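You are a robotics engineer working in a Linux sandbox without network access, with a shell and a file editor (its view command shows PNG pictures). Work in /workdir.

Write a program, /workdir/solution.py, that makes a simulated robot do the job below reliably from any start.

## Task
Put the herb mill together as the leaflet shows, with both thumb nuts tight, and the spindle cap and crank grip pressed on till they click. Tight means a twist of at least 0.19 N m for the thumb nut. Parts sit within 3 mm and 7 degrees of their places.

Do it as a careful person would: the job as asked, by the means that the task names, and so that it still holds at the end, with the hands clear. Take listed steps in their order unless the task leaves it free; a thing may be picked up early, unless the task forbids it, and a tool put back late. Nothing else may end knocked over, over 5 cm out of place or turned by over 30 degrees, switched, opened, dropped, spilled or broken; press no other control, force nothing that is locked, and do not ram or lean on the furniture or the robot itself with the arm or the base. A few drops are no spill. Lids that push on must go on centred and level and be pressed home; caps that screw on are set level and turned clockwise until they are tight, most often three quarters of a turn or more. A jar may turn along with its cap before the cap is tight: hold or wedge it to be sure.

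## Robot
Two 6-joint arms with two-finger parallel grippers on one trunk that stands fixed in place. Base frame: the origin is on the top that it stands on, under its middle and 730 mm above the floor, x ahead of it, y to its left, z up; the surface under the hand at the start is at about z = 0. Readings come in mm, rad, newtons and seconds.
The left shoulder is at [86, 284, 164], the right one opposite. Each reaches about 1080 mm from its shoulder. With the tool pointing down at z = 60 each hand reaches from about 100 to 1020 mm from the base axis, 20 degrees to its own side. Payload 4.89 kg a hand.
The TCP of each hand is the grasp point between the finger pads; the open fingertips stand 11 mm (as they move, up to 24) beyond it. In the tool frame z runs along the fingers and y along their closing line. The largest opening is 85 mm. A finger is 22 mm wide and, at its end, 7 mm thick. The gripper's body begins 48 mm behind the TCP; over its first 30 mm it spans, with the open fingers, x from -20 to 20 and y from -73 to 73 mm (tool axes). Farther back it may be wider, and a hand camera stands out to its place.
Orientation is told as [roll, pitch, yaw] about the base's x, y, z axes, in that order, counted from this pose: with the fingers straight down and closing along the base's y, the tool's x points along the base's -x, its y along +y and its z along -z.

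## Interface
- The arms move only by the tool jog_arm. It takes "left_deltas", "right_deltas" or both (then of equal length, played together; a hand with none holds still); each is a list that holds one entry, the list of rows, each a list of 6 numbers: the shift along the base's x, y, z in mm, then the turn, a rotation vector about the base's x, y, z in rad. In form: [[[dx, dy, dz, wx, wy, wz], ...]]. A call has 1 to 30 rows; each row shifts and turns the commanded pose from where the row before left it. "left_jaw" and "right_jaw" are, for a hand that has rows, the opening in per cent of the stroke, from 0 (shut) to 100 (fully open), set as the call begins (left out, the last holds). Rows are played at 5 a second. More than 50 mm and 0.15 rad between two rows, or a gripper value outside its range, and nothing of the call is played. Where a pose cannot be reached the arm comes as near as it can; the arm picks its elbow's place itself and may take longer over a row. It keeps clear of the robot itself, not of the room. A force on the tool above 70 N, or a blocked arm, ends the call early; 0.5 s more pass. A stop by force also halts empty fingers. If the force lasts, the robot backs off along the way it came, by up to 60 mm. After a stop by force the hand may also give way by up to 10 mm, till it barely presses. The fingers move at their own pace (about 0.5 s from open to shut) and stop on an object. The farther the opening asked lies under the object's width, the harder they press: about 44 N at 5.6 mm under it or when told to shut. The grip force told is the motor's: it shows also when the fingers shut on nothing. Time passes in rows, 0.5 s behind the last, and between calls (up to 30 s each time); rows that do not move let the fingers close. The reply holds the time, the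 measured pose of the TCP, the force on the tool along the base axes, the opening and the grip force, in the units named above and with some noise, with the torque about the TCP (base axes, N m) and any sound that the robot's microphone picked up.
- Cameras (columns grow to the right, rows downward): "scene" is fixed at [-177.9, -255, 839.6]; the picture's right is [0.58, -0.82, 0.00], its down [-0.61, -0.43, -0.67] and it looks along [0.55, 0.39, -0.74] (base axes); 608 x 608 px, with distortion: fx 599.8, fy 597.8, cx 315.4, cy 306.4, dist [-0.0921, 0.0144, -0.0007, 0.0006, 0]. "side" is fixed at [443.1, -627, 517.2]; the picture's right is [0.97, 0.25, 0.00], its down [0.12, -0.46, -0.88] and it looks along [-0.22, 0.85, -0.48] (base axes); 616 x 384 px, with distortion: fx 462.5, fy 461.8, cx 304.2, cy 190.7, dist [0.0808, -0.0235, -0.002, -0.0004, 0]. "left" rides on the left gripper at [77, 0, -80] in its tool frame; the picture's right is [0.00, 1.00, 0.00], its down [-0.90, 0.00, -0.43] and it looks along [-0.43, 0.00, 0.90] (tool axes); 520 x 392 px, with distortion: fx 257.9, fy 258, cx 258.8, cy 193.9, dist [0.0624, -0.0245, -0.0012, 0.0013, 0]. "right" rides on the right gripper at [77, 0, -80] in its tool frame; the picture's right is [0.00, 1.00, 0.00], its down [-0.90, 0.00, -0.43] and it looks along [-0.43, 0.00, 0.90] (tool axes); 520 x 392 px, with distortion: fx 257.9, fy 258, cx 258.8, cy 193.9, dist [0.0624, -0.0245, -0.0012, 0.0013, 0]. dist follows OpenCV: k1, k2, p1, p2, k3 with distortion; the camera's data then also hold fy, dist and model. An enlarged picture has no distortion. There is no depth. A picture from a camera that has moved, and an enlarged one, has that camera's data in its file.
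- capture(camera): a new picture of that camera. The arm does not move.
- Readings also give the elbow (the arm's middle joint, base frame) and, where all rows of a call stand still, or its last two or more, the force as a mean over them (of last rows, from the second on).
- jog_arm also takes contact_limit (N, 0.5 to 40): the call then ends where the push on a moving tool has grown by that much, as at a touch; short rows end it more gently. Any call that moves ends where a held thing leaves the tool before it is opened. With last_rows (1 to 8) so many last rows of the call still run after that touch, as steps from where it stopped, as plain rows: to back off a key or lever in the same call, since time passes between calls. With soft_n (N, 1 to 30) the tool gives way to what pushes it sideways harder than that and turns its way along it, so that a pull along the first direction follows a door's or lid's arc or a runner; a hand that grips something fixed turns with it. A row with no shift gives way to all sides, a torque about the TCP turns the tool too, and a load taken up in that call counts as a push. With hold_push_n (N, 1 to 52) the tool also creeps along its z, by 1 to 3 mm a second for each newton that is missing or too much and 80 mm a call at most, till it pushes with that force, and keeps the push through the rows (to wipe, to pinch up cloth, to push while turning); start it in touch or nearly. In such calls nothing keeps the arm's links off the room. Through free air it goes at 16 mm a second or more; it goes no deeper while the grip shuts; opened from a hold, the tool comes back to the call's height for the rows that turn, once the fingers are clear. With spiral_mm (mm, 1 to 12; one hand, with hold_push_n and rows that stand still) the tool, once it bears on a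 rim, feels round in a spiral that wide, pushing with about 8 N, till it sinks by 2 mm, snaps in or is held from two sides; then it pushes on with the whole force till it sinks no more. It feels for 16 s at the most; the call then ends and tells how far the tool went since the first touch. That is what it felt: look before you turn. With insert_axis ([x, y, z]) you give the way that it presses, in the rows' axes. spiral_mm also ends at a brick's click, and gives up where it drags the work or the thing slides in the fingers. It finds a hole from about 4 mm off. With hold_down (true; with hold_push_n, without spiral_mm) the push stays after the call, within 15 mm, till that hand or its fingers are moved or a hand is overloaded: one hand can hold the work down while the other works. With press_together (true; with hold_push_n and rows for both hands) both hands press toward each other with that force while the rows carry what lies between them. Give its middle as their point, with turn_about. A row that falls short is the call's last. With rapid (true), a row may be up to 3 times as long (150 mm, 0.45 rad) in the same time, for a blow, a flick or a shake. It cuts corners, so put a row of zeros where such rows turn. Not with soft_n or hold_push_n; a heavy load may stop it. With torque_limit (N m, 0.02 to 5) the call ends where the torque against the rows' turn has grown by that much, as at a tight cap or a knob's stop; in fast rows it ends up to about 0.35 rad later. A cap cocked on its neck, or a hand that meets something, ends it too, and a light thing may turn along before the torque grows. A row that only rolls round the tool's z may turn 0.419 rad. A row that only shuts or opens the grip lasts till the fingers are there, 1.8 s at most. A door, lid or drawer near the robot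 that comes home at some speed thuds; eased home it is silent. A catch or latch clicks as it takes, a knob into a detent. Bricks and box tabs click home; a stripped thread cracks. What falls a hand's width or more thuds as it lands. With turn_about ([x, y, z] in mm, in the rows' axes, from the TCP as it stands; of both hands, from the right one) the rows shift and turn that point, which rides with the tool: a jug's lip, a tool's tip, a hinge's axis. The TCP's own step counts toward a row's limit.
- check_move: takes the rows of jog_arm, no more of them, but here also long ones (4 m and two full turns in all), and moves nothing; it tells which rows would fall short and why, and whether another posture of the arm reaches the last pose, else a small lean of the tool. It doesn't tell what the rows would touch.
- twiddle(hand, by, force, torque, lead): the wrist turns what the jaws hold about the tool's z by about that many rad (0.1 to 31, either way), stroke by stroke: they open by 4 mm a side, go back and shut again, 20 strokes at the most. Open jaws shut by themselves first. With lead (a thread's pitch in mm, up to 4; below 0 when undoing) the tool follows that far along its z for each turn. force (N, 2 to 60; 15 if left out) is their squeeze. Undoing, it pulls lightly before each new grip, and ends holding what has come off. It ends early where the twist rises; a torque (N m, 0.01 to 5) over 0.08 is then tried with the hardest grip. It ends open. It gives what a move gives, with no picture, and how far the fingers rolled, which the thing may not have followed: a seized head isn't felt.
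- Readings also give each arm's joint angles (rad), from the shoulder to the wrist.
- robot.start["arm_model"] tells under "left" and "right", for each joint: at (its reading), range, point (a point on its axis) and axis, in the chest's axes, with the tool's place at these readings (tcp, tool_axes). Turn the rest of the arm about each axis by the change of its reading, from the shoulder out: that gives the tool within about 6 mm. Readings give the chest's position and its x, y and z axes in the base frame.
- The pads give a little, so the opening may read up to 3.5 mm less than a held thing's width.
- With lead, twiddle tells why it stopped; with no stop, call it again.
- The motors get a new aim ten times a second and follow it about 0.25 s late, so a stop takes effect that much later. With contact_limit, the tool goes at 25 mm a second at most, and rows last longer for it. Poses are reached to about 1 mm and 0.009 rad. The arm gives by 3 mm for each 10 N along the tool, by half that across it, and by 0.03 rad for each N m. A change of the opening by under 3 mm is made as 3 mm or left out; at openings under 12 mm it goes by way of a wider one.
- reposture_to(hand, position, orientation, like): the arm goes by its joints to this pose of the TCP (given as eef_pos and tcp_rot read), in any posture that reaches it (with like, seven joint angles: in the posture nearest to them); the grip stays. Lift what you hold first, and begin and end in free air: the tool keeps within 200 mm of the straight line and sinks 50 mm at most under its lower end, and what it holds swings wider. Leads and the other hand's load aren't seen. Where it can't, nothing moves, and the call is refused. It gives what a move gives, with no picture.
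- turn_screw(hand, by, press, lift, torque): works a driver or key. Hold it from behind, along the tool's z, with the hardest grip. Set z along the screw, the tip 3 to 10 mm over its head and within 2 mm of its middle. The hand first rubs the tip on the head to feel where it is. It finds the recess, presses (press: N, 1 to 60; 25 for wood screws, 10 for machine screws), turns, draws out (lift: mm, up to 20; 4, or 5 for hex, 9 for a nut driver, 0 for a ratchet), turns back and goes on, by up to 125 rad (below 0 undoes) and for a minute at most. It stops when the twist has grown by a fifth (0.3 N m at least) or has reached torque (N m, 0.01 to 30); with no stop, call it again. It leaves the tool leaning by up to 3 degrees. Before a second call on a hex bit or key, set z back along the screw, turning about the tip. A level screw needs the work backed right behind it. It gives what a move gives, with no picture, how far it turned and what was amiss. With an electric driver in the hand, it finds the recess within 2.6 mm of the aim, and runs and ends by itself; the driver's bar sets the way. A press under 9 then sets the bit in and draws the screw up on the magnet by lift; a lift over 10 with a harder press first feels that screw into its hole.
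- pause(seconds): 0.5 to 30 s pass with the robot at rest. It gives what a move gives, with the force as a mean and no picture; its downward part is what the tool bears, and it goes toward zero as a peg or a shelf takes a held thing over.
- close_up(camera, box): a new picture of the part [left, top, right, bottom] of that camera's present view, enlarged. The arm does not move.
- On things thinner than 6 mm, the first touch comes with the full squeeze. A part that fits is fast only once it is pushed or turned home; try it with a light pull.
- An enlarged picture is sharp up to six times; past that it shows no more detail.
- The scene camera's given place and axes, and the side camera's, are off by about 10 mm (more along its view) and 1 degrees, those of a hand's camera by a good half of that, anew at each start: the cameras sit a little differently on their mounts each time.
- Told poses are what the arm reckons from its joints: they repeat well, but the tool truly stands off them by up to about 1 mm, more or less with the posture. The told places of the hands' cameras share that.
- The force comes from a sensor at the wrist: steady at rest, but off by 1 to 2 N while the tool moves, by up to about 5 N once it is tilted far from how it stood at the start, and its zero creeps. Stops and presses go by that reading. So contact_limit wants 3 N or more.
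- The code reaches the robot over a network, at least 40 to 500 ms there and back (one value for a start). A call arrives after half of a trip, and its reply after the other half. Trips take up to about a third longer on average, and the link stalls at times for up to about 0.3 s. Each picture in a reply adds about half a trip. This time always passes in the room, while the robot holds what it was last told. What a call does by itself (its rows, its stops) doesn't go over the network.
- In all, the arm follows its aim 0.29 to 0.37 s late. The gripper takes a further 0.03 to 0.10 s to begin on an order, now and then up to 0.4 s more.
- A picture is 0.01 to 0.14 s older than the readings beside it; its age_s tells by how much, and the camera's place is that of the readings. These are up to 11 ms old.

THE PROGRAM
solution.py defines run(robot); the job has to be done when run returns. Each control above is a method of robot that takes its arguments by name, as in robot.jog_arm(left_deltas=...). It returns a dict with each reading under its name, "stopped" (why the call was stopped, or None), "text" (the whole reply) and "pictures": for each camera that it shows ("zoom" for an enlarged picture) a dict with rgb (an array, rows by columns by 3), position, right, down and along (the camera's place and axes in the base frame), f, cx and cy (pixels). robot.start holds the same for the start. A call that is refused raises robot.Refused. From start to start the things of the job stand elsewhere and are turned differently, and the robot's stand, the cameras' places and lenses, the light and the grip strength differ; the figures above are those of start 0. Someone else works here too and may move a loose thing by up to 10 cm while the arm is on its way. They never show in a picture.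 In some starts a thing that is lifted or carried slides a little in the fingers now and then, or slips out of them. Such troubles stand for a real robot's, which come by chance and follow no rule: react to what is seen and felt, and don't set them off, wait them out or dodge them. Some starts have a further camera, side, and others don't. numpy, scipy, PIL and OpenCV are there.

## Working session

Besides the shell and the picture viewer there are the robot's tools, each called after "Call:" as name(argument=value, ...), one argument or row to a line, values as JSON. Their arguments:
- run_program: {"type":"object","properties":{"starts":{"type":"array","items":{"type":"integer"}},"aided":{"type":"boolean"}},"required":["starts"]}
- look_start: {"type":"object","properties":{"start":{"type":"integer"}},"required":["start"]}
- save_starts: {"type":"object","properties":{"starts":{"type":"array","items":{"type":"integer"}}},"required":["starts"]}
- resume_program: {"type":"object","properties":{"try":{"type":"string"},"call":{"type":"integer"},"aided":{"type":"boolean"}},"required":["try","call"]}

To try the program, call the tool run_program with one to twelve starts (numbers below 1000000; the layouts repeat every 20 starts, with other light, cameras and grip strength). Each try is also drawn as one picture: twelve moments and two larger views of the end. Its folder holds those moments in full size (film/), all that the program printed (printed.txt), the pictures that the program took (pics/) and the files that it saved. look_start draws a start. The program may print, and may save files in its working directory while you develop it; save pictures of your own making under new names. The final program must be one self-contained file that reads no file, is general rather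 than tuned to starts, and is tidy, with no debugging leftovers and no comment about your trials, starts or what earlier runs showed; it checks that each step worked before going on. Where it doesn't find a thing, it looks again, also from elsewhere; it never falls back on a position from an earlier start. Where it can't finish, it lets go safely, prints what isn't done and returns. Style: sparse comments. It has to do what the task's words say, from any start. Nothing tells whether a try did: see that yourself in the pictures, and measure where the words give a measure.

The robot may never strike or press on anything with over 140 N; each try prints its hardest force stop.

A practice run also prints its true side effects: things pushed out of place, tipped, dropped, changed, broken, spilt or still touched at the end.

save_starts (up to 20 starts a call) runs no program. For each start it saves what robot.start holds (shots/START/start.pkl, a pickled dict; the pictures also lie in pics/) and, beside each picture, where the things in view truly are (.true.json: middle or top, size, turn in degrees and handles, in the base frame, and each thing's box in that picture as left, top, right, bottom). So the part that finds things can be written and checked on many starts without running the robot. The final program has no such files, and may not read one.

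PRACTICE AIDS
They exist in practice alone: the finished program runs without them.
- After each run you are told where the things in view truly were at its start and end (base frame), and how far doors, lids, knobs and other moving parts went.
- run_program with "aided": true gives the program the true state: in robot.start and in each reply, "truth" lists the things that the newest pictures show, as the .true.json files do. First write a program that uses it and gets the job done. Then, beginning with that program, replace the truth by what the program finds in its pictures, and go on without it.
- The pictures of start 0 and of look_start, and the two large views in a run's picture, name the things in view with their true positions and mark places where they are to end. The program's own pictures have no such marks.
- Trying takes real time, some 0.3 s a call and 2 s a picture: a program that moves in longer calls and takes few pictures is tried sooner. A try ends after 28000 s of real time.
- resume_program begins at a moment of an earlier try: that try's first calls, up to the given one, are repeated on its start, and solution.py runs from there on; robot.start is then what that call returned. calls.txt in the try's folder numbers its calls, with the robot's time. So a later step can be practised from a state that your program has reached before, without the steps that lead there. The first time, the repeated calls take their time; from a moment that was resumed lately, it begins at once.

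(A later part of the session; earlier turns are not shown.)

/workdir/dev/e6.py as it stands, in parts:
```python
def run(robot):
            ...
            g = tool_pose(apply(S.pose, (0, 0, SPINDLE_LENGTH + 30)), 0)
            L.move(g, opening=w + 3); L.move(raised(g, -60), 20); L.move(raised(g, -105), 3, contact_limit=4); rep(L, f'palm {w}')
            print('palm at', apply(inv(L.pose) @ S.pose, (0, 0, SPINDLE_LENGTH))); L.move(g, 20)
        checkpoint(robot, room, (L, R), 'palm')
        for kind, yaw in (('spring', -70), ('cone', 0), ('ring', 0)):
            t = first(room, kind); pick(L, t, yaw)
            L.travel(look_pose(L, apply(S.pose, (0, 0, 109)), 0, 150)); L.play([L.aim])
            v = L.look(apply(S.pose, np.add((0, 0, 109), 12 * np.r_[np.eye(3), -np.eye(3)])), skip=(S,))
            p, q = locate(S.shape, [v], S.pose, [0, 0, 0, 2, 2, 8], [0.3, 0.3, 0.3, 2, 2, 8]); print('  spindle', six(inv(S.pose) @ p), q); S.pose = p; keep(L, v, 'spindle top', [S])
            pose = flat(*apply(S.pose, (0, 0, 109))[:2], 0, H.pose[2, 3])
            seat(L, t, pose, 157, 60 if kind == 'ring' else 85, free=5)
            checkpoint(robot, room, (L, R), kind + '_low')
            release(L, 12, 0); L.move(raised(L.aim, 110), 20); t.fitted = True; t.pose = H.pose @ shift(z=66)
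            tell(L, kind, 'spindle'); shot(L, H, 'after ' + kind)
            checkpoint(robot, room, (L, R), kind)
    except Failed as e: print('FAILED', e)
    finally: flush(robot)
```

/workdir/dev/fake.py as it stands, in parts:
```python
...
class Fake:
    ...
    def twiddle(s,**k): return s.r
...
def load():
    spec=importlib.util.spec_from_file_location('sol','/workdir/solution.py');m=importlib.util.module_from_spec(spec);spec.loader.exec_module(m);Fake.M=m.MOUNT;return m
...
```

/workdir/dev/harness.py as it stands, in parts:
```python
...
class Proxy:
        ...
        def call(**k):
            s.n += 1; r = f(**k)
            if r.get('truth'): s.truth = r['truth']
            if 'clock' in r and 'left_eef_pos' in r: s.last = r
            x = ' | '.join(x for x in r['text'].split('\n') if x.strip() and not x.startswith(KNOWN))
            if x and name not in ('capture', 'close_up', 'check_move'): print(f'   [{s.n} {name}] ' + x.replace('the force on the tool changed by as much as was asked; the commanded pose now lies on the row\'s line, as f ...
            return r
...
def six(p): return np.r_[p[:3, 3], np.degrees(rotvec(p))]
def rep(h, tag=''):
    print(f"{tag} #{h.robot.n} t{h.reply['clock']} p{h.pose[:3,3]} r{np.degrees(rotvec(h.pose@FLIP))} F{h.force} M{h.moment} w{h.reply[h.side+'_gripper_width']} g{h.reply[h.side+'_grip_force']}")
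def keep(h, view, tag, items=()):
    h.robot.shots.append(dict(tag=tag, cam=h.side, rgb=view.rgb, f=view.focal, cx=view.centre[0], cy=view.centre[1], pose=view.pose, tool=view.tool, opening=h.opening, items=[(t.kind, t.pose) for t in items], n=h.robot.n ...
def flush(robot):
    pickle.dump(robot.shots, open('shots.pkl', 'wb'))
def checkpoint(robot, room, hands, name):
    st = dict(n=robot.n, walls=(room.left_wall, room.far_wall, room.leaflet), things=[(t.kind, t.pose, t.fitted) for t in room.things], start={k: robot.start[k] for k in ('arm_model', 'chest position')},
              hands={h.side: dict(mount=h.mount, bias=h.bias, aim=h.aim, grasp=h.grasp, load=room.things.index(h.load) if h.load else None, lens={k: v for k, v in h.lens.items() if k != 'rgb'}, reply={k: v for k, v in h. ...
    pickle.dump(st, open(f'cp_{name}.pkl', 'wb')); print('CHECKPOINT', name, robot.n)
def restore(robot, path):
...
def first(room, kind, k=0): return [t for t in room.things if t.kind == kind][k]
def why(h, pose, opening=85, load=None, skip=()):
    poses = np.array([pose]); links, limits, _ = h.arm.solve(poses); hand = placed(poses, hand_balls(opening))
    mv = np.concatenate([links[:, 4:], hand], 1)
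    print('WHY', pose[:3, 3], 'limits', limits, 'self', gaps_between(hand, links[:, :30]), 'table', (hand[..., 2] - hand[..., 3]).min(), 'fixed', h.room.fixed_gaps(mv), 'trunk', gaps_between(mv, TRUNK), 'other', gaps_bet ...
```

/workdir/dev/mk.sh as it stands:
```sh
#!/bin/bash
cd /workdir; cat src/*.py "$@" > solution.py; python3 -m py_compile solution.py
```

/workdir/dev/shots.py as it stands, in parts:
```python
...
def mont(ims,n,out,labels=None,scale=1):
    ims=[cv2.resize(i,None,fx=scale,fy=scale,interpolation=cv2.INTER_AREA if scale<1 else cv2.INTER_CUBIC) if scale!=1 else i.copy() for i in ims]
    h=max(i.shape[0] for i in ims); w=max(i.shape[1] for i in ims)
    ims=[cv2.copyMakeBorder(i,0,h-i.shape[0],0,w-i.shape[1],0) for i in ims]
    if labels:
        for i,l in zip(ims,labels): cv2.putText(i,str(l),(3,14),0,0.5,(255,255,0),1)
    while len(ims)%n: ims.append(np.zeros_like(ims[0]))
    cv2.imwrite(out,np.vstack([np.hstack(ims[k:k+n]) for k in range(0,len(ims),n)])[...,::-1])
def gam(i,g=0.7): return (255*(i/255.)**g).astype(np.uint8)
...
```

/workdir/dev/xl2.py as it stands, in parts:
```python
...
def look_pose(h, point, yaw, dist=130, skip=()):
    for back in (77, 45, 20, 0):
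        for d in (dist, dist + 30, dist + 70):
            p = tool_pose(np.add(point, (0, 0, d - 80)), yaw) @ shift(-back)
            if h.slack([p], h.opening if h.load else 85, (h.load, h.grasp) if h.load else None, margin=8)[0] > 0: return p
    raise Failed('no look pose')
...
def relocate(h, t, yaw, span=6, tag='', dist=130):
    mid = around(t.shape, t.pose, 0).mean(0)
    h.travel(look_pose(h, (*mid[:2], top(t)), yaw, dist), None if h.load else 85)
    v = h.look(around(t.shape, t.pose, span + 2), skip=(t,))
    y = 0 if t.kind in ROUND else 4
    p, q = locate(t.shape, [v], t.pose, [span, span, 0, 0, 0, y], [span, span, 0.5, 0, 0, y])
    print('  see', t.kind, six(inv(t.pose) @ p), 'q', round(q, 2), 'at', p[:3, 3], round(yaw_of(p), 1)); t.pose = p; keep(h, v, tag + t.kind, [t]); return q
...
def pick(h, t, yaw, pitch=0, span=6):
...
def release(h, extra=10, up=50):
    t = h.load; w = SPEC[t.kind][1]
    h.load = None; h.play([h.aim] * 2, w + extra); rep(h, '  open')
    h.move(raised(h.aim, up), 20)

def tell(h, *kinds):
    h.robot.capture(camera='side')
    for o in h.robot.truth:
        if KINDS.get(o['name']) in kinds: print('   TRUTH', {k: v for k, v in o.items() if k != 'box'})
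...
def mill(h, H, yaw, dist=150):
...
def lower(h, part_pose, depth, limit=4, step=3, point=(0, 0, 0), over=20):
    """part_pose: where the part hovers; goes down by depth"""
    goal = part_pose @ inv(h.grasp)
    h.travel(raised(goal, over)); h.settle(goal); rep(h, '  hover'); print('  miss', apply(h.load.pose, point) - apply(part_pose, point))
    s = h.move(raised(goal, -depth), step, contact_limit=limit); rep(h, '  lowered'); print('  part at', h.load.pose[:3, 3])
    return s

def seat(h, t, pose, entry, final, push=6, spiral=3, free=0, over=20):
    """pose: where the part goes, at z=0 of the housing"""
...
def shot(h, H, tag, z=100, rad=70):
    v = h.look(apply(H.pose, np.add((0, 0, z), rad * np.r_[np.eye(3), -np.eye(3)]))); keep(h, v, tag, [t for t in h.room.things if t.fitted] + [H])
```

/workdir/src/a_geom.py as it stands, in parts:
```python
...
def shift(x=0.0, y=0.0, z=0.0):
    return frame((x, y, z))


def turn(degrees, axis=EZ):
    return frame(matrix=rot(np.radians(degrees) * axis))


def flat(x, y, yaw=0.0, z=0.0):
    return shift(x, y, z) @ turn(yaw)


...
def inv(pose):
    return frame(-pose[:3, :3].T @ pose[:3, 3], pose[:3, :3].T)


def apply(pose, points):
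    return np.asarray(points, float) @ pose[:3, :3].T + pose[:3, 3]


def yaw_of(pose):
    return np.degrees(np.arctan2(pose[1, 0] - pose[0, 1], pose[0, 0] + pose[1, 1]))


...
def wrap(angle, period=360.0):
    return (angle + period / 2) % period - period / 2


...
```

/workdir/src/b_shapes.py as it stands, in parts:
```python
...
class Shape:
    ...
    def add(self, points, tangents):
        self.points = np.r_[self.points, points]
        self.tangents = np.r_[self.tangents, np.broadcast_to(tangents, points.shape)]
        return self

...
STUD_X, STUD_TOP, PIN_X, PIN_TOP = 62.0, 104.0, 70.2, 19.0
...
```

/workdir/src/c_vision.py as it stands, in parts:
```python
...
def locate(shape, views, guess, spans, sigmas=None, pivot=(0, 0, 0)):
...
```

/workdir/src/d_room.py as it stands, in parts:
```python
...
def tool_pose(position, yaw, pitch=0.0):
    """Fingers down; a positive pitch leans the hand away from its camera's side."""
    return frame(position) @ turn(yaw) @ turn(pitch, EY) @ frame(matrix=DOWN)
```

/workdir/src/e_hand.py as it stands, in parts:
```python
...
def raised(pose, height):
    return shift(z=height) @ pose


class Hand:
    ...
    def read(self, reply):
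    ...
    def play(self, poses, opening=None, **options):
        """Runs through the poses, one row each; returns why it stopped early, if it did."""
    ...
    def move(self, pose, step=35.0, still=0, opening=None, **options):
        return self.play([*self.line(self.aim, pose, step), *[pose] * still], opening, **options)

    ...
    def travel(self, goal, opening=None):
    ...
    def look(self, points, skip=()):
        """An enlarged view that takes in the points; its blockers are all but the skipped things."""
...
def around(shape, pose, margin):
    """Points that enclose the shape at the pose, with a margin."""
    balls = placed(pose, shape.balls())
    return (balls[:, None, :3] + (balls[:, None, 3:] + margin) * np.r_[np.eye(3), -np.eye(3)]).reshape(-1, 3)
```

View /workdir/v/m.png

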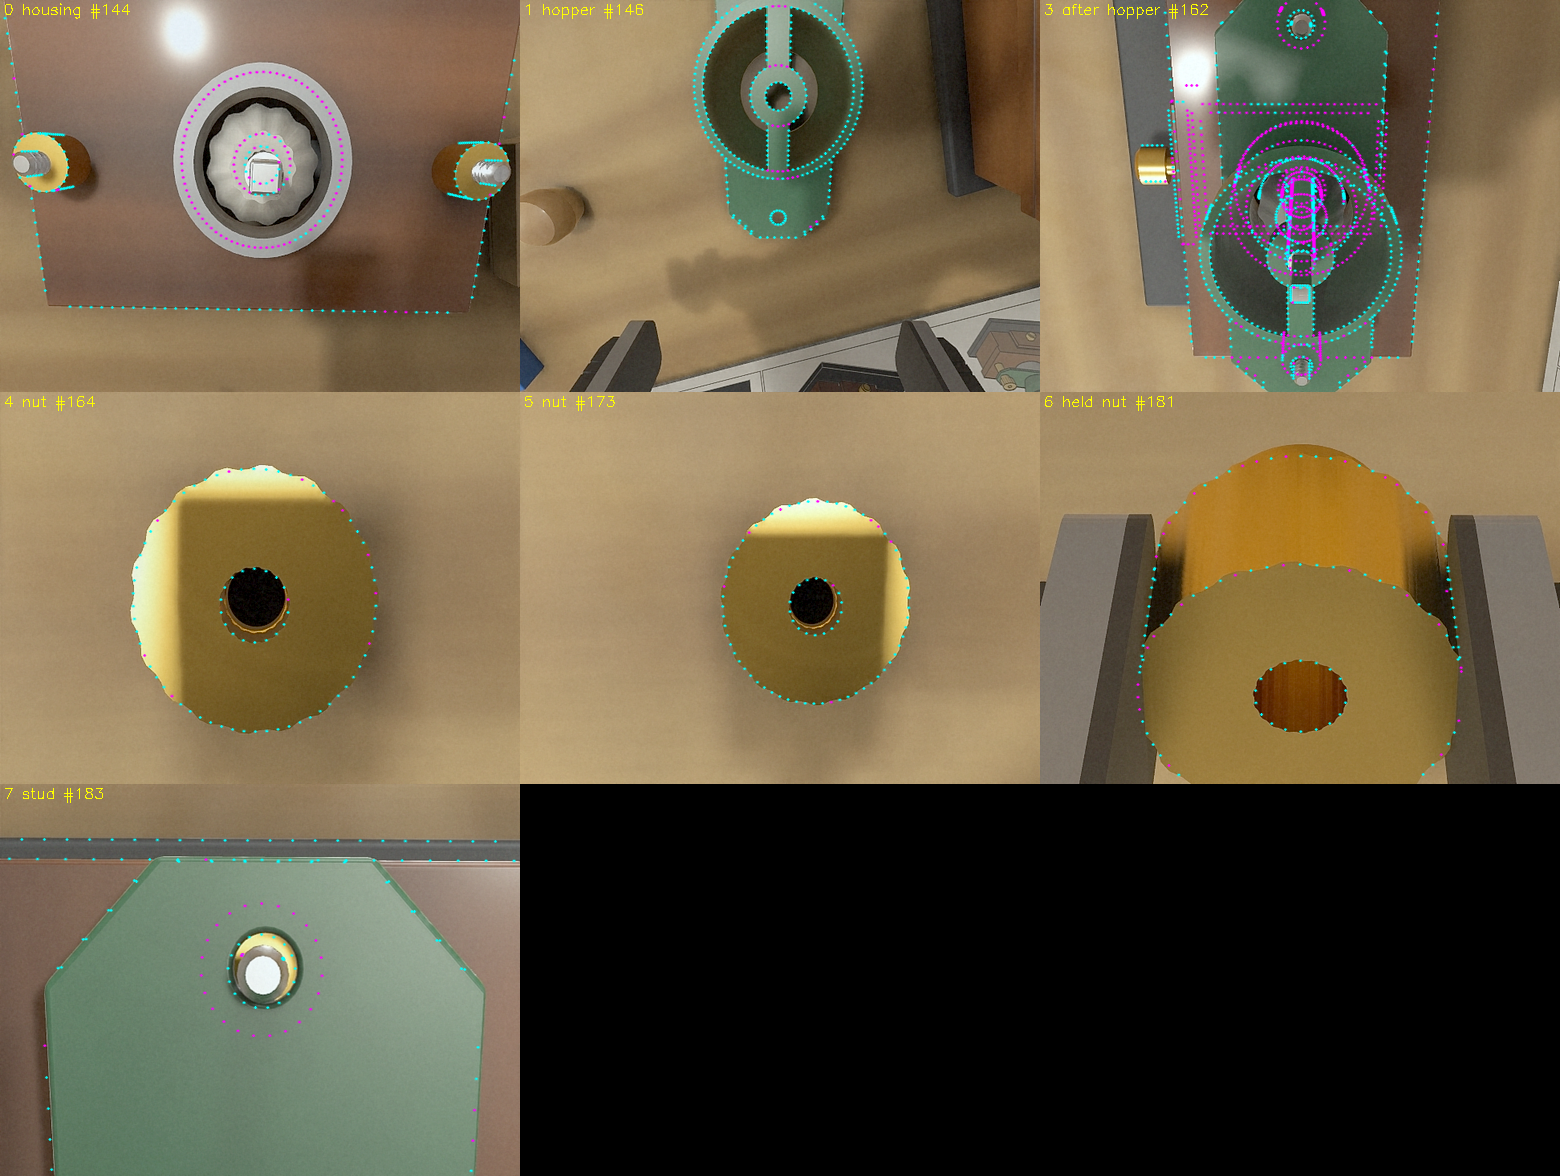

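```bash
cd /workdir
cat > dev/e9.py <<'E'
def run(robot):
    robot, room, (L, R) = restore(robot, '/workdir/runs/011_start36/cp_nut1.pkl')
    try:
        H = first(room, 'housing'); S = first(room, 'spindle'); yh = yaw_of(H.pose) + 90
        N = first(room, 'nut', 1); N.pose = H.pose @ shift(STUD_X, 0, 93.6); N.fitted = True
        L.move(raised(L.aim, 80), 20); L.travel(tool_pose((330, 100, 260), 0), 85)
        mill(L, H, yh, 200)
        L.travel(look_pose(L, apply(S.pose, (0, 0, 109)), 0, 110)); L.play([L.aim])
        v = L.look(apply(S.pose, np.add((0, 0, 109), 12 * np.r_[np.eye(3), -np.eye(3)])), skip=(S,))
        p, q = locate(S.shape, [v], S.pose, [0, 0, 0, 2, 2, 8], [0.3, 0.3, 0.3, 2, 2, 8]); print('  spindle', six(inv(S.pose) @ p), q); S.pose = p; keep(L, v, 'spindle top', [S])
        C = first(room, 'crank')
        for y in (0, 180):
            why(L, C.pose @ tool_pose((0, 0, 27), y), 40, skip=(C,))
        pick(L, C, wrap(yaw_of(C.pose) + 180))
        checkpoint(robot, room, (L, R), 'crank_held')
        pose = flat(*apply(S.pose, (0, 0, 109))[:2], yaw_of(H.pose), H.pose[2, 3])
        seat(L, C, pose, 157, 136.2)
        release(L, 12, 60); C.fitted = True; C.pose = pose @ shift(z=136.2); tell(L, 'crank', 'spindle')
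        relocate(L, C, 0, 3)
        checkpoint(robot, room, (L, R), 'crank')
        K = first(room, 'cap'); pick(L, K, 0)
        lower(L, pose @ turn(90) @ shift(z=160), 20, 4); tell(L, 'cap', 'crank')
        checkpoint(robot, room, (L, R), 'cap_low')
        for f in (8, 14, 20, 28):
            L.play([L.aim] * 4, hold_push_n=f); rep(L, f'push {f}'); print(K.pose[:3, 3])
            if 'click' in L.reply['text']: break
        tell(L, 'cap', 'crank')
        release(L, 12, 60); K.fitted = True; tell(L, 'cap', 'crank')
        checkpoint(robot, room, (L, R), 'cap')
        G = first(room, 'grip'); pick(L, G, 0)
        pin = C.pose @ shift(PIN_X)
        L.travel(look_pose(L, apply(pin, (0, 0, 19)), 0, 170))
        v = L.look(around(C.shape, C.pose, 3), skip=(C,)); p, q = locate(C.shape, [v], C.pose, [1, 1, 0, 0, 0, 6], [1, 1, 0.5, 0.5, 2, 6]); print('crank', six(inv(C.pose) @ p), q); C.pose = p; keep(L, v, 'pin', [C])
        pin = flat(*apply(C.pose, (PIN_X, 0, 19))[:2], 0, C.pose[2, 3])
        lower(L, pin @ shift(z=22), 22, 4); tell(L, 'grip', 'crank')
        checkpoint(robot, room, (L, R), 'grip_low')
        for f in (8, 14, 20, 28):
            L.play([L.aim] * 4, hold_push_n=f); rep(L, f'push {f}'); print(G.pose[:3, 3]); tell(L, 'grip', 'crank')
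            if 'click' in L.reply['text']: break
        release(L, 12, 60); G.fitted = True; tell(L, 'grip', 'cap', 'crank')
        shot(L, H, 'end', 130, 90)
    except Failed as e: print('FAILED', e)
    finally: flush(robot)
E
dev/mk.sh dev/harness.py dev/xl2.py dev/e9.py
```

```text
(no output)
```

Call:
resume_program(
  try="runs/011_start36",
  call=193,
  aided=true,
)

```text
start 36: the program ran to its end; ended at 341 s after 2 calls; force stops 0; side effects: none; picture: runs/012_start36/film.png
truly, at the start (base frame, mm): mill housing middle [385.0, 161.0, 52.0], turned -90.0 degrees; catch drawer middle [236.0, 187.0, 19.0], turned -138.0 degrees; spindle middle [410.0, 290.0, 59.0], turned -77.0 degrees; burr spring middle [178.0, 45.0, 6.0], turned -15.0 degrees; cone burr middle [376.0, 381.0, 10.0], turned -162.0 degrees; ring burr middle [304.0, 379.0, 15.0], turned -53.0 degrees; hopper middle [379.0, 11.0, 21.0], turned -18.0 degrees; crank middle [100.0, 61.0, 10.0], turned 118.0 degrees; thumb nut middle [153.0, -22.0, 11.0], turned -44.0 degrees; thumb nut middle [209.0, -25.0, 11.0], turned 112.0 degrees; spindle cap middle [168.0, -133.0, 8.0], turned 12.0 degrees; crank grip middle [395.0, -117.0, 16.0], turned 121.0 degrees; leaflet middle [625.0, 50.0, 133.0], turned -89.0 degrees; spindle stand middle [410.0, 290.0, 15.0], turned -77.0 degrees; cornflower tea packet middle [460.0, -222.0, 10.0], turned -90.0 degrees; marigold tea packet middle [360.0, -222.0, 10.0], turned -90.0 degrees
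truly, at the end (base frame, mm): mill housing middle [385.0, 161.0, 52.0], turned -90.0 degrees; catch drawer middle [380.0, 160.0, 29.0], turned -90.0 degrees; spindle middle [398.0, 161.0, 103.0], turned -92.0 degrees; cone burr middle [398.0, 161.0, 88.0], turned -158.0 degrees; ring burr middle [398.0, 161.0, 75.0], turned -57.0 degrees; hopper middle [398.0, 160.0, 111.0], turned -90.0 degrees; crank middle [100.0, 61.0, 10.0], turned 118.0 degrees; thumb nut middle [153.0, -22.0, 11.0], turned -44.0 degrees; thumb nut middle [237.0, -25.0, 11.0], turned 100.0 degrees; spindle cap middle [168.0, -133.0, 8.0], turned 12.0 degrees; crank grip middle [395.0, -117.0, 16.0], turned 121.0 degrees; spindle stand middle [410.0, 289.0, 15.0], turned -77.0 degrees; leaflet middle [625.0, 50.0, 133.0], turned -89.0 degrees; cream mailer left back ear middle [411.0, -375.0, 2.0], turned to 0.0 degrees (shut 90.0, open 0.0); cream mailer left outer wall middle [327.0, -367.0, 2.0], turned to -0.0 degrees (shut 90.0, open 0.0); cream mailer back wall middle [413.0, -490.0, 2.0], turned to -0.0 degrees (shut 90.0, open 0.0)
truly, parts that move: cream mailer left back ear turns from 90 (shut) to 0 (open) degrees: 0 at the start, 0 to 0 on the way, 0 at the end; cream mailer left outer wall turns from 90 (shut) to 0 (open) degrees: -0 at the start, -0 to -0 on the way, -0 at the end; cream mailer back wall turns from 90 (shut) to 0 (open) degrees: -0 at the start, -0 to -0 on the way, -0 at the end; cream mailer left inner wall turns from 90 (shut) to 0 (open) degrees: 0 at the start, 0 to 0 on the way, 0 at the end; cream mailer left wall top turns from 90 (shut) to 0 (open) degrees: 0 at the start, 0 to 0 on the way, 0 at the end
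   [195 jog_arm] left hand out of reach, approached as far as the arm can: row 12 (row 12: joint 6 at its end (1 is at the shoulder); short by 8.0 mm and 0.122 rad)
FAILED the left hand did not get through: None
```

```bash
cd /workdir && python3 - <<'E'
s=open('dev/e9.py').read()
s=s.replace("cp_nut1","cp_hopper").replace("        N = first(room, 'nut', 1); N.pose = H.pose @ shift(STUD_X, 0, 93.6); N.fitted = True\n","").replace("L.move(raised(L.aim, 80), 20); L.travel(tool_pose((330, 100, 260), 0), 85)","L.move(L.aim, opening=85)")
open('dev/e9.py','w').write(s)
E
dev/mk.sh dev/harness.py dev/xl2.py dev/e9.py
```

```text
(no output)
```

Call:
resume_program(
  try="runs/011_start36",
  call=162,
  aided=true,
)

```text
start 36: the program ran to its end; ended at 301 s after 8 calls; force stops 0; side effects: none; picture: runs/013_start36/film.png
truly, at the start (base frame, mm): mill housing middle [385.0, 161.0, 52.0], turned -90.0 degrees; catch drawer middle [236.0, 187.0, 19.0], turned -138.0 degrees; spindle middle [410.0, 290.0, 59.0], turned -77.0 degrees; burr spring middle [178.0, 45.0, 6.0], turned -15.0 degrees; cone burr middle [376.0, 381.0, 10.0], turned -162.0 degrees; ring burr middle [304.0, 379.0, 15.0], turned -53.0 degrees; hopper middle [379.0, 11.0, 21.0], turned -18.0 degrees; crank middle [100.0, 61.0, 10.0], turned 118.0 degrees; thumb nut middle [153.0, -22.0, 11.0], turned -44.0 degrees; thumb nut middle [209.0, -25.0, 11.0], turned 112.0 degrees; spindle cap middle [168.0, -133.0, 8.0], turned 12.0 degrees; crank grip middle [395.0, -117.0, 16.0], turned 121.0 degrees; leaflet middle [625.0, 50.0, 133.0], turned -89.0 degrees; spindle stand middle [410.0, 290.0, 15.0], turned -77.0 degrees; cornflower tea packet middle [460.0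, -222.0, 10.0], turned -90.0 degrees; marigold tea packet middle [360.0, -222.0, 10.0], turned -90.0 degrees
truly, at the end (base frame, mm): mill housing middle [385.0, 161.0, 52.0], turned -90.0 degrees; catch drawer middle [380.0, 160.0, 29.0], turned -90.0 degrees; spindle middle [398.0, 161.0, 103.0], turned -92.0 degrees; cone burr middle [398.0, 161.0, 88.0], turned -158.0 degrees; ring burr middle [398.0, 161.0, 75.0], turned -57.0 degrees; hopper middle [398.0, 160.0, 111.0], turned -90.0 degrees; crank middle [100.0, 61.0, 10.0], turned 118.0 degrees; thumb nut middle [153.0, -22.0, 11.0], turned -44.0 degrees; thumb nut middle [209.0, -25.0, 11.0], turned 112.0 degrees; spindle cap middle [168.0, -133.0, 8.0], turned 12.0 degrees; crank grip middle [395.0, -117.0, 16.0], turned 121.0 degrees; lavender tea packet middle [260.0, -222.0, 10.0], turned -90.0 degrees; marigold tea packet middle [360.0, -222.0, 10.0], turned -90.0 degrees; cream mailer left inner wall middle [327.0, -303.0, 2.0], turned to 0.0 degrees (shut 90.0, open 0.0); cream mailer left back ear middle [411.0, -375.0, 2.0], turned to 0.0 degrees (shut 90.0, open 0.0); cream mailer left outer wall middle [327.0, -367.0, 2.0], turned to -0.0 degrees (shut 90.0, open 0.0)
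truly, parts that move: cream mailer left back ear turns from 90 (shut) to 0 (open) degrees: 0 at the start, 0 to 0 on the way, 0 at the end; cream mailer left outer wall turns from 90 (shut) to 0 (open) degrees: -0 at the start, -0 to -0 on the way, -0 at the end; cream mailer back wall turns from 90 (shut) to 0 (open) degrees: -0 at the start, -0 to -0 on the way, -0 at the end; cream mailer left inner wall turns from 90 (shut) to 0 (open) degrees: 0 at the start, 0 to 0 on the way, 0 at the end
  see housing [-0.13 -0.15 -0.   -0.03 -0.01  0.03] q 0.77 at [398.35 160.92   1.19] -89.62
  spindle [-0.17 -0.04 -0.02 -0.17  0.14 -2.04] 0.8954552668329411
WHY [115.96  30.98  28.  ] limits [-94.68] self [110.65] table 6.046040865834776 fixed [-29.31] trunk [-29.31] other [162.66] links [100.] things [42.07]
WHY [115.96  30.98  28.  ] limits [139.48] self [110.65] table 6.046040865834776 fixed [-29.31] trunk [-29.31] other [188.04] links [100.] things [42.07]
  see crank [-0.99  0.18  0.01  0.    0.    0.24] q 0.77 at [116.27  30.03   1.01] 118.2
FAILED the left hand has no free way
```

```bash
cd /workdir && cat dev/room.py dev/shots.py | head -50; python3 - <<'E'
import glob,json,pickle,numpy as np
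for n in range(20):
    T={}
    for f in glob.glob(f'shots/{n}/pics/*.true.json'):
        for o in json.load(open(f))['things']: T[(o['name'],tuple(o['centre']))]=o
    s=pickle.load(open(f'shots/{n}/start.pkl','rb'))
    short={'mill housing':'H','catch drawer':'D','spindle stand':'S','burr spring':'sp','cone burr':'co','ring burr':'ri','hopper':'ho','thumb nut':'n','crank':'cr','spindle cap':'ca','crank grip':'g','leaflet':'L'}
    out=[]
    for k,v in short.items():
        for o in T.values():
            if o['name']==k: out.append(f"{v}{o['centre'][0]:.0f},{o['centre'][1]:.0f}"+(f"@{o['yaw']:.0f}" if v in('H','D','cr','L') else ''))
    ty=[o['centre'][1] for o in T.values() if 'packet' in o['name']]
    print(n,' '.join(out),'wall',ty[0]+822 if ty else None,'L0',np.round(s['left_eef_pos']).astype(int),'side' in s['pictures'])
E
```

```text
from vis0 import *
import json
def und(p):
    K=np.array([[p['f'],0,p['cx']],[0,p.get('fy',p['f']),p['cy']],[0,0,1]])
    K2=K.copy();K2[1,1]=p['f']
    return cv2.undistort(p['rgb'],K,np.array(p['dist']),None,K2) if 'dist' in p else p['rgb']
def ortho(p,z=0,res=3,x0=-150,x1=850,y0=-500,y1=800):
    X,Y=np.meshgrid(np.arange(x1,x0,-res),np.arange(y1,y0,-res),indexing='ij')
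    Q=apply(inv(told(p)),np.stack([X,Y,X*0+z],-1).reshape(-1,3));u=pix(p,Q);u[Q[:,2]<0]=-9
    u=u.reshape(*X.shape,2).astype(np.float32)
    im=cv2.remap(und(p),u[...,0],u[...,1],cv2.INTER_LINEAR)
    for x in (0,700,750): cv2.line(im,(0,(x1-x)//res),(999,(x1-x)//res),(0,255,255),1)
    for y in (0,550,600,650,700): cv2.line(im,((y1-y)//res,0),((y1-y)//res,999),(0,255,255),1)
    return im
if __name__=='__main__':
    ims=[];lab=[]
    for s in range(20):
        d=pickle.load(open(f'shots/{s}/start.pkl','rb'))
        a=ortho(d['pictures']['scene']);b=ortho(d['pictures']['left']);m=b.sum(2)>0;m[:,200:]=False;m[150:]=False
        a[m]=b[m];ims.append(gam(a)[:,:300]);lab.append(s)
        print(s,d['arm_model']['left']['point'][0],d['arm_model']['right']['point'][0],end=' ')
    mont(ims,7,'v/m.png',lab)
import pickle,sys,cv2,numpy as np
def mont(ims,n,out,labels=None,scale=1):
    ims=[cv2.resize(i,None,fx=scale,fy=scale,interpolation=cv2.INTER_AREA if scale<1 else cv2.INTER_CUBIC) if scale!=1 else i.copy() for i in ims]
    h=max(i.shape[0] for i in ims); w=max(i.shape[1] for i in ims)
    ims=[cv2.copyMakeBorder(i,0,h-i.shape[0],0,w-i.shape[1],0) for i in ims]
    if labels:
        for i,l in zip(ims,labels): cv2.putText(i,str(l),(3,14),0,0.5,(255,255,0),1)
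    while len(ims)%n: ims.append(np.zeros_like(ims[0]))
    cv2.imwrite(out,np.vstack([np.hstack(ims[k:k+n]) for k in range(0,len(ims),n)])[...,::-1])
def gam(i,g=0.7): return (255*(i/255.)**g).astype(np.uint8)
if __name__=='__main__':
    S=pickle.load(open(sys.argv[1]+'/shots.pkl','rb'))
    sel=[(i,s) for i,s in enumerate(S) if any(s['tag']==t or (t[-1]=='*' and s['tag'].startswith(t[:-1])) or t==str(i) for t in sys.argv[3:])]
    mont([gam(s['rgb']) for i,s in sel],int(sys.argv[2]),'v/m.png',[f"{i} {s['tag']} {s['cam']}" for i,s in sel])
0 H415,122@97 D384,435@-140 S361,318 sp189,124 co192,310 ri286,198 ho459,-94 n222,39 n327,-8 cr254,-58@-81 ca184,-60 g243,-139 L613,169@-91 wall 600.0 L0 [527 372 277] True
1 H403,105@-153 D363,389@-97 S427,273 sp199,95 co484,371 ri148,287 ho342,-85 n361,-190 n133,15 cr189,19@101 ca483,-103 g566,-166 L625,81@-92 wall 550.0 L0 [449 336 347] True
2 H274,108@27 D311,356@-116 S428,149 sp479,423 co294,-55 ri386,257 ho443,-77 n312,245 n378,-96 cr154,-112@85 ca103,-31 g458,38 L628,100@-90 wall 550.0 L0 [444 343 271] True
3 H223,192@-113 D218,417@-151 S375,211 sp134,64 co54,283 ri371,322 ho352,-139 n201,7 n78,82 cr271,-71@64 ca252,-146 g131,-117 L534,115@-90 wall None L0 [413 380 331] True
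4 H370,254@90 D194,344@171 S376,433 sp275,370 co199,536 ri452,550 ho370,-7 n235,217 n480,14 cr31,114@31 ca320,138 g76,192 L577,288@-88 wall 700.0 L0 [445 599 291] True
5 H378,100@-90 D142,242@-144 S453,248 sp344,233 co190,99 ri368,294 ho411,-81 n331,-209 n229,185 cr204,-63@-41 ca303,-27 g226,43 L623,39@-88 wall 550.0 L0 [413 380 304] True
6 H343,179@-94 D387,441@18 S364,327 sp233,117 co236,213 ri130,154 ho409,-2 n463,187 n204,-3 cr132,-25@-116 ca255,14 g501,-159 L619,168@-87 wall 600.0 L0 [465 313 358] True
7 H340,86@-97 D174,140@-30 S435,302 sp281,371 co92,281 ri401,421 ho440,-139 n351,-87 n259,-174 cr266,-85@55 ca169,-24 g341,-139 L631,146@-90 wall 550.0 L0 [460 320 353] True
8 H399,31@-87 D251,283@86 sp338,270 co244,-15 ri505,387 ho566,-193 n443,-110 n258,50 cr168,111@111 ca166,-41 g276,-132 L615,121@-95 wall 550.0 L0 [648 348 316] True
9 H413,74@157 D212,394@-45 S359,292 sp180,221 co251,191 ri500,427 ho567,-183 n371,-121 n295,-196 cr154,-155@-160 ca380,-60 g238,59 L633,120@-90 L680,-540@-90 wall 550.0 L0 [542 279 333] True
10 H362,98@82 D436,427@-107 S403,243 sp252,142 co190,286 ri371,332 ho418,-115 n208,203 n237,-177 cr298,-144@91 ca506,-200 g195,-4 L630,46@-89 wall 550.0 L0 [603 268 269] True
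11 H350,109@-16 D193,387@-92 S411,244 sp155,222 co228,-48 ri371,401 ho373,-174 n389,-35 n475,-44 cr179,70@-174 ca337,-22 g94,-53 L610,98@-89 L681,-540@-90 wall 550.0 L0 [557 277 277] True
12 H333,85@-74 D189,320@-158 S473,260 sp489,434 co458,144 ri117,147 ho478,-31 n160,-149 n392,-177 cr272,-122@162 ca175,47 g199,-36 L635,79@-90 wall 550.0 L0 [581 342 307] True
13 H142,128@167 D186,268@94 S381,314 sp318,-26 co285,457 ri212,425 ho478,-152 n385,-138 n404,-12 cr407,77@-135 ca233,-172 g458,-27 L631,109@-90 wall 550.0 L0 [570 280 289] True
14 H374,90@34 D523,421@50 S412,307 sp228,230 co136,187 ri322,345 ho394,-114 n227,-140 n157,-137 cr117,-6@132 ca218,129 g219,-71 L629,100@-90 wall 550.0 L0 [477 295 345] True
15 H389,19@-175 D334,326@-166 S533,251 sp361,128 co640,316 ri216,267 ho439,-155 n96,-122 n239,-14 cr172,-21@58 ca246,87 g178,-166 L632,-36@-91 wall 550.0 L0 [497 260 343] True
16 H386,161@-90 D236,187@-138 S410,289 sp178,45 co376,381 ri304,379 ho379,10 n153,-22 n209,-25 cr100,61@118 ca168,-133 g395,-117 L625,50@-89 wall 600.0 L0 [486 280 347] True
17 H314,170@-92 D353,513@84 S405,310 sp289,365 co84,245 ri468,419 ho367,-84 n212,8 n196,237 cr134,54@-57 ca260,-51 g166,-44 L572,155@-89 wall 600.0 L0 [389 405 325] True
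18 H191,237@20 D280,432@-89 S416,350 sp452,523 co310,562 ri369,226 ho156,21 n413,14 n179,117 cr310,70@-140 ca439,189 g408,62 L633,201@-91 wall 650.0 L0 [409 459 352] True
19 H241,189@-37 D303,347@88 S463,376 sp237,53 co302,551 ri353,450 ho423,136 n103,72 n316,-105 cr297,-14@145 ca506,0 g436,-37 L634,235@-90 wall 650.0 L0 [444 471 308] True
```

```bash
cd /workdir && python3 - <<'E'
import sys;sys.path.insert(0,'dev')
from shots import *
ims=[];lab=[]
for s in range(20):
    d=pickle.load(open(f'shots/{s}/start.pkl','rb'));ims.append(d['pictures']['left']['rgb']);lab.append(s)
mont(ims,5,'v/m.png',lab,0.6)
E
```

```text
(no output)
```

View /workdir/v/m.png

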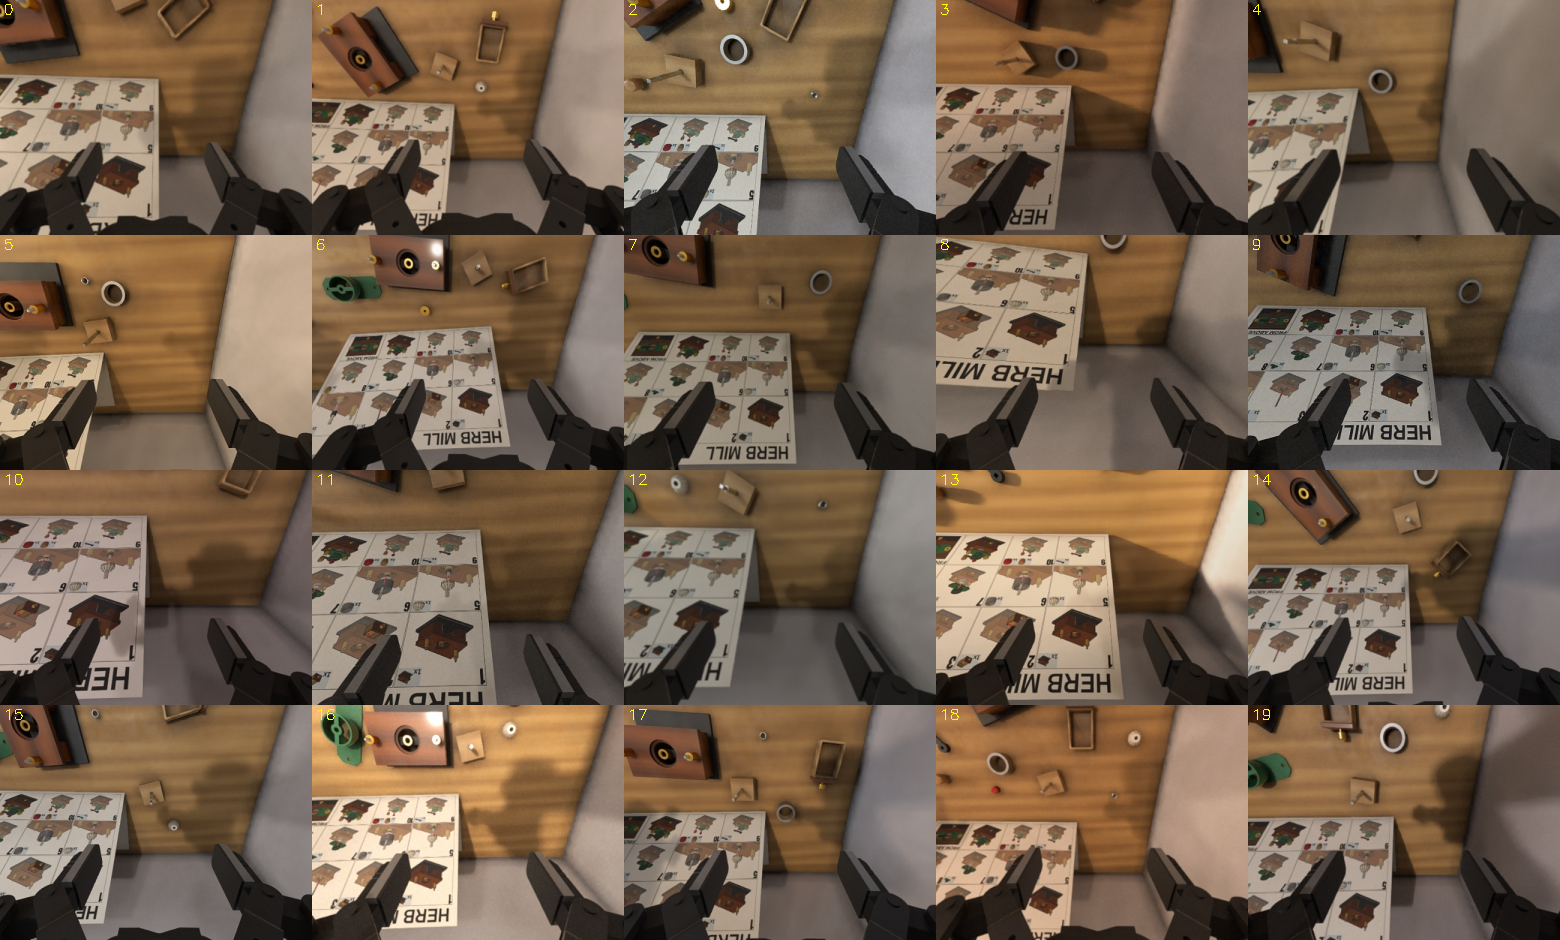

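```bash
cd /workdir && python3 - <<'E'
import pickle,numpy as np
for s in range(20):
    d=pickle.load(open(f'shots/{s}/start.pkl','rb'))
    print(s,np.add(d['arm_model']['left']['point'][0],d['chest position']).round(),np.add(d['arm_model']['right']['point'][0],d['chest position']).round(),np.round(d['right_eef_pos']),np.round(d['pictures']['scene']['position']))
E
cat dev/leaf.py | head -30; python3 - <<'E'
import sys;sys.path.insert(0,'/workdir/dev')
from shots import *
ims=[];lab=[]
for s in (3,7,17,4,13,18):
    d=pickle.load(open(f'/workdir/shots/{s}/start.pkl','rb'));ims.append(gam(d['pictures']['scene']['rgb']));lab.append(s)
mont(ims,3,'/workdir/v/m.png',lab,0.8)
E
```

```text
0 [ 60. 420. 164.] [  60. -420.  164.] [ 546. -130.  327.] [-178. -255.  840.]
1 [ 60. 420. 164.] [  60. -420.  164.] [ 536. -167.  297.] [  94. -386.  931.]
2 [ 60. 420. 164.] [  60. -420.  164.] [556. -79. 324.] [ 512. -563.  591.]
3 [ 60. 420. 164.] [  60. -420.  164.] [561.  -9. 322.] [ 470. -533.  642.]
4 [ 60. 420. 164.] [  60. -420.  164.] [560. -30. 272.] [ 339. -250.  876.]
5 [ 60. 420. 164.] [  60. -420.  164.] [388. -20. 368.] [ 198. -585.  643.]
6 [ 60. 420. 164.] [  60. -420.  164.] [553. -93. 262.] [  33. -889.  781.]
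7 [ 60. 420. 164.] [  60. -420.  164.] [ 622. -130.  272.] [ 247. -397.  884.]
8 [ 60. 420. 164.] [  60. -420.  164.] [ 532. -178.  311.] [ 271. -620.  680.]
9 [ 60. 420. 164.] [  60. -420.  164.] [ 578. -246.  321.] [ 334. -677.  651.]
10 [ 60. 420. 164.] [  60. -420.  164.] [ 521. -209.  366.] [ 120. -614.  625.]
11 [ 60. 420. 164.] [  60. -420.  164.] [ 653. -282.  277.] [ 495. -499.  931.]
12 [ 60. 420. 164.] [  60. -420.  164.] [555. -81. 300.] [ 243. -607.  592.]
13 [ 60. 420. 164.] [  60. -420.  164.] [ 528. -187.  355.] [  93. -150. 1036.]
14 [ 60. 420. 164.] [  60. -420.  164.] [ 534. -170.  340.] [-145.  -10. 1409.]
15 [ 60. 420. 164.] [  60. -420.  164.] [ 514. -224.  334.] [  52. -386.  909.]
16 [ 60. 420. 164.] [  60. -420.  164.] [ 577. -163.  341.] [  71.  120. 1068.]
17 [ 60. 420. 164.] [  60. -420.  164.] [469.  72. 269.] [ 197. -543.  616.]
18 [ 60. 420. 164.] [  60. -420.  164.] [475.  11. 287.] [ 128. -279.  828.]
19 [ 60. 420. 164.] [  60. -420.  164.] [557. -62. 340.] [ 481. -503.  614.]
from room import *
S=pickle.load(open('runs/004_start2/shots.pkl','rb'));cam=pickle.load(open('dev/cam4.pkl','rb'))
def leaf(x):
    s=Shape();a=x['a'];t=np.radians(x['t']);u=np.array([np.cos(t),0,np.sin(t)]);o=np.array([0,0,x['z']])
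    s.line(o+[0,-a,0],o+[0,a,0],40)
    for g in(-1,1): s.line(o+[0,g*a,0],o+[0,g*a,0]+u*200,30)
    return s
M=lambda x,p: inv(campose(x,p))@flat(x['X'],x['Y'],x['yaw'],0)
x=dict(cam,X=532,Y=100,yaw=0,a=210,t=55,z=2)
pics=[S[1],S[55],S[11]]
x=fit(pics,leaf,M,x,['X','Y','yaw','t'],(12,8,6,4,3))
draw(pics[:2],leaf,M,x,2,out='v/a.png')
# centre mount
ims=[]
for s in (2,3,5,13,14,4):
    d=pickle.load(open(f'shots/{s}/start.pkl','rb'));p=d['pictures']['scene'];im=gam(und(p));k=3
    c=pix(p,apply(inv(told(p)),[[0,0,90.]]))[0];x0,y0=np.clip(c-90,0,608-180).astype(int)
    im=cv2.resize(im[y0:y0+180,x0:x0+180],None,fx=k,fy=k,interpolation=cv2.INTER_CUBIC)
    sh=Shape();sh.circle(42,0);sh.circle(42,45);sh.rect(-75,70,-26,26,115);sh.rect(-75,70,-26,26,95);sh.line([0,0,115],[-100,0,400],30)
    for u in (pix(p,apply(inv(told(p)),np.concatenate(sh.P)))-[x0,y0])*k: cv2.circle(im,tuple(u.astype(int)),1,(0,255,255),-1)
    ims.append(im)
mont(ims+[cv2.imread('v/a.png')[:,:520,::-1],cv2.imread('v/a.png')[:,520:,::-1]],4,'v/m.png')
```

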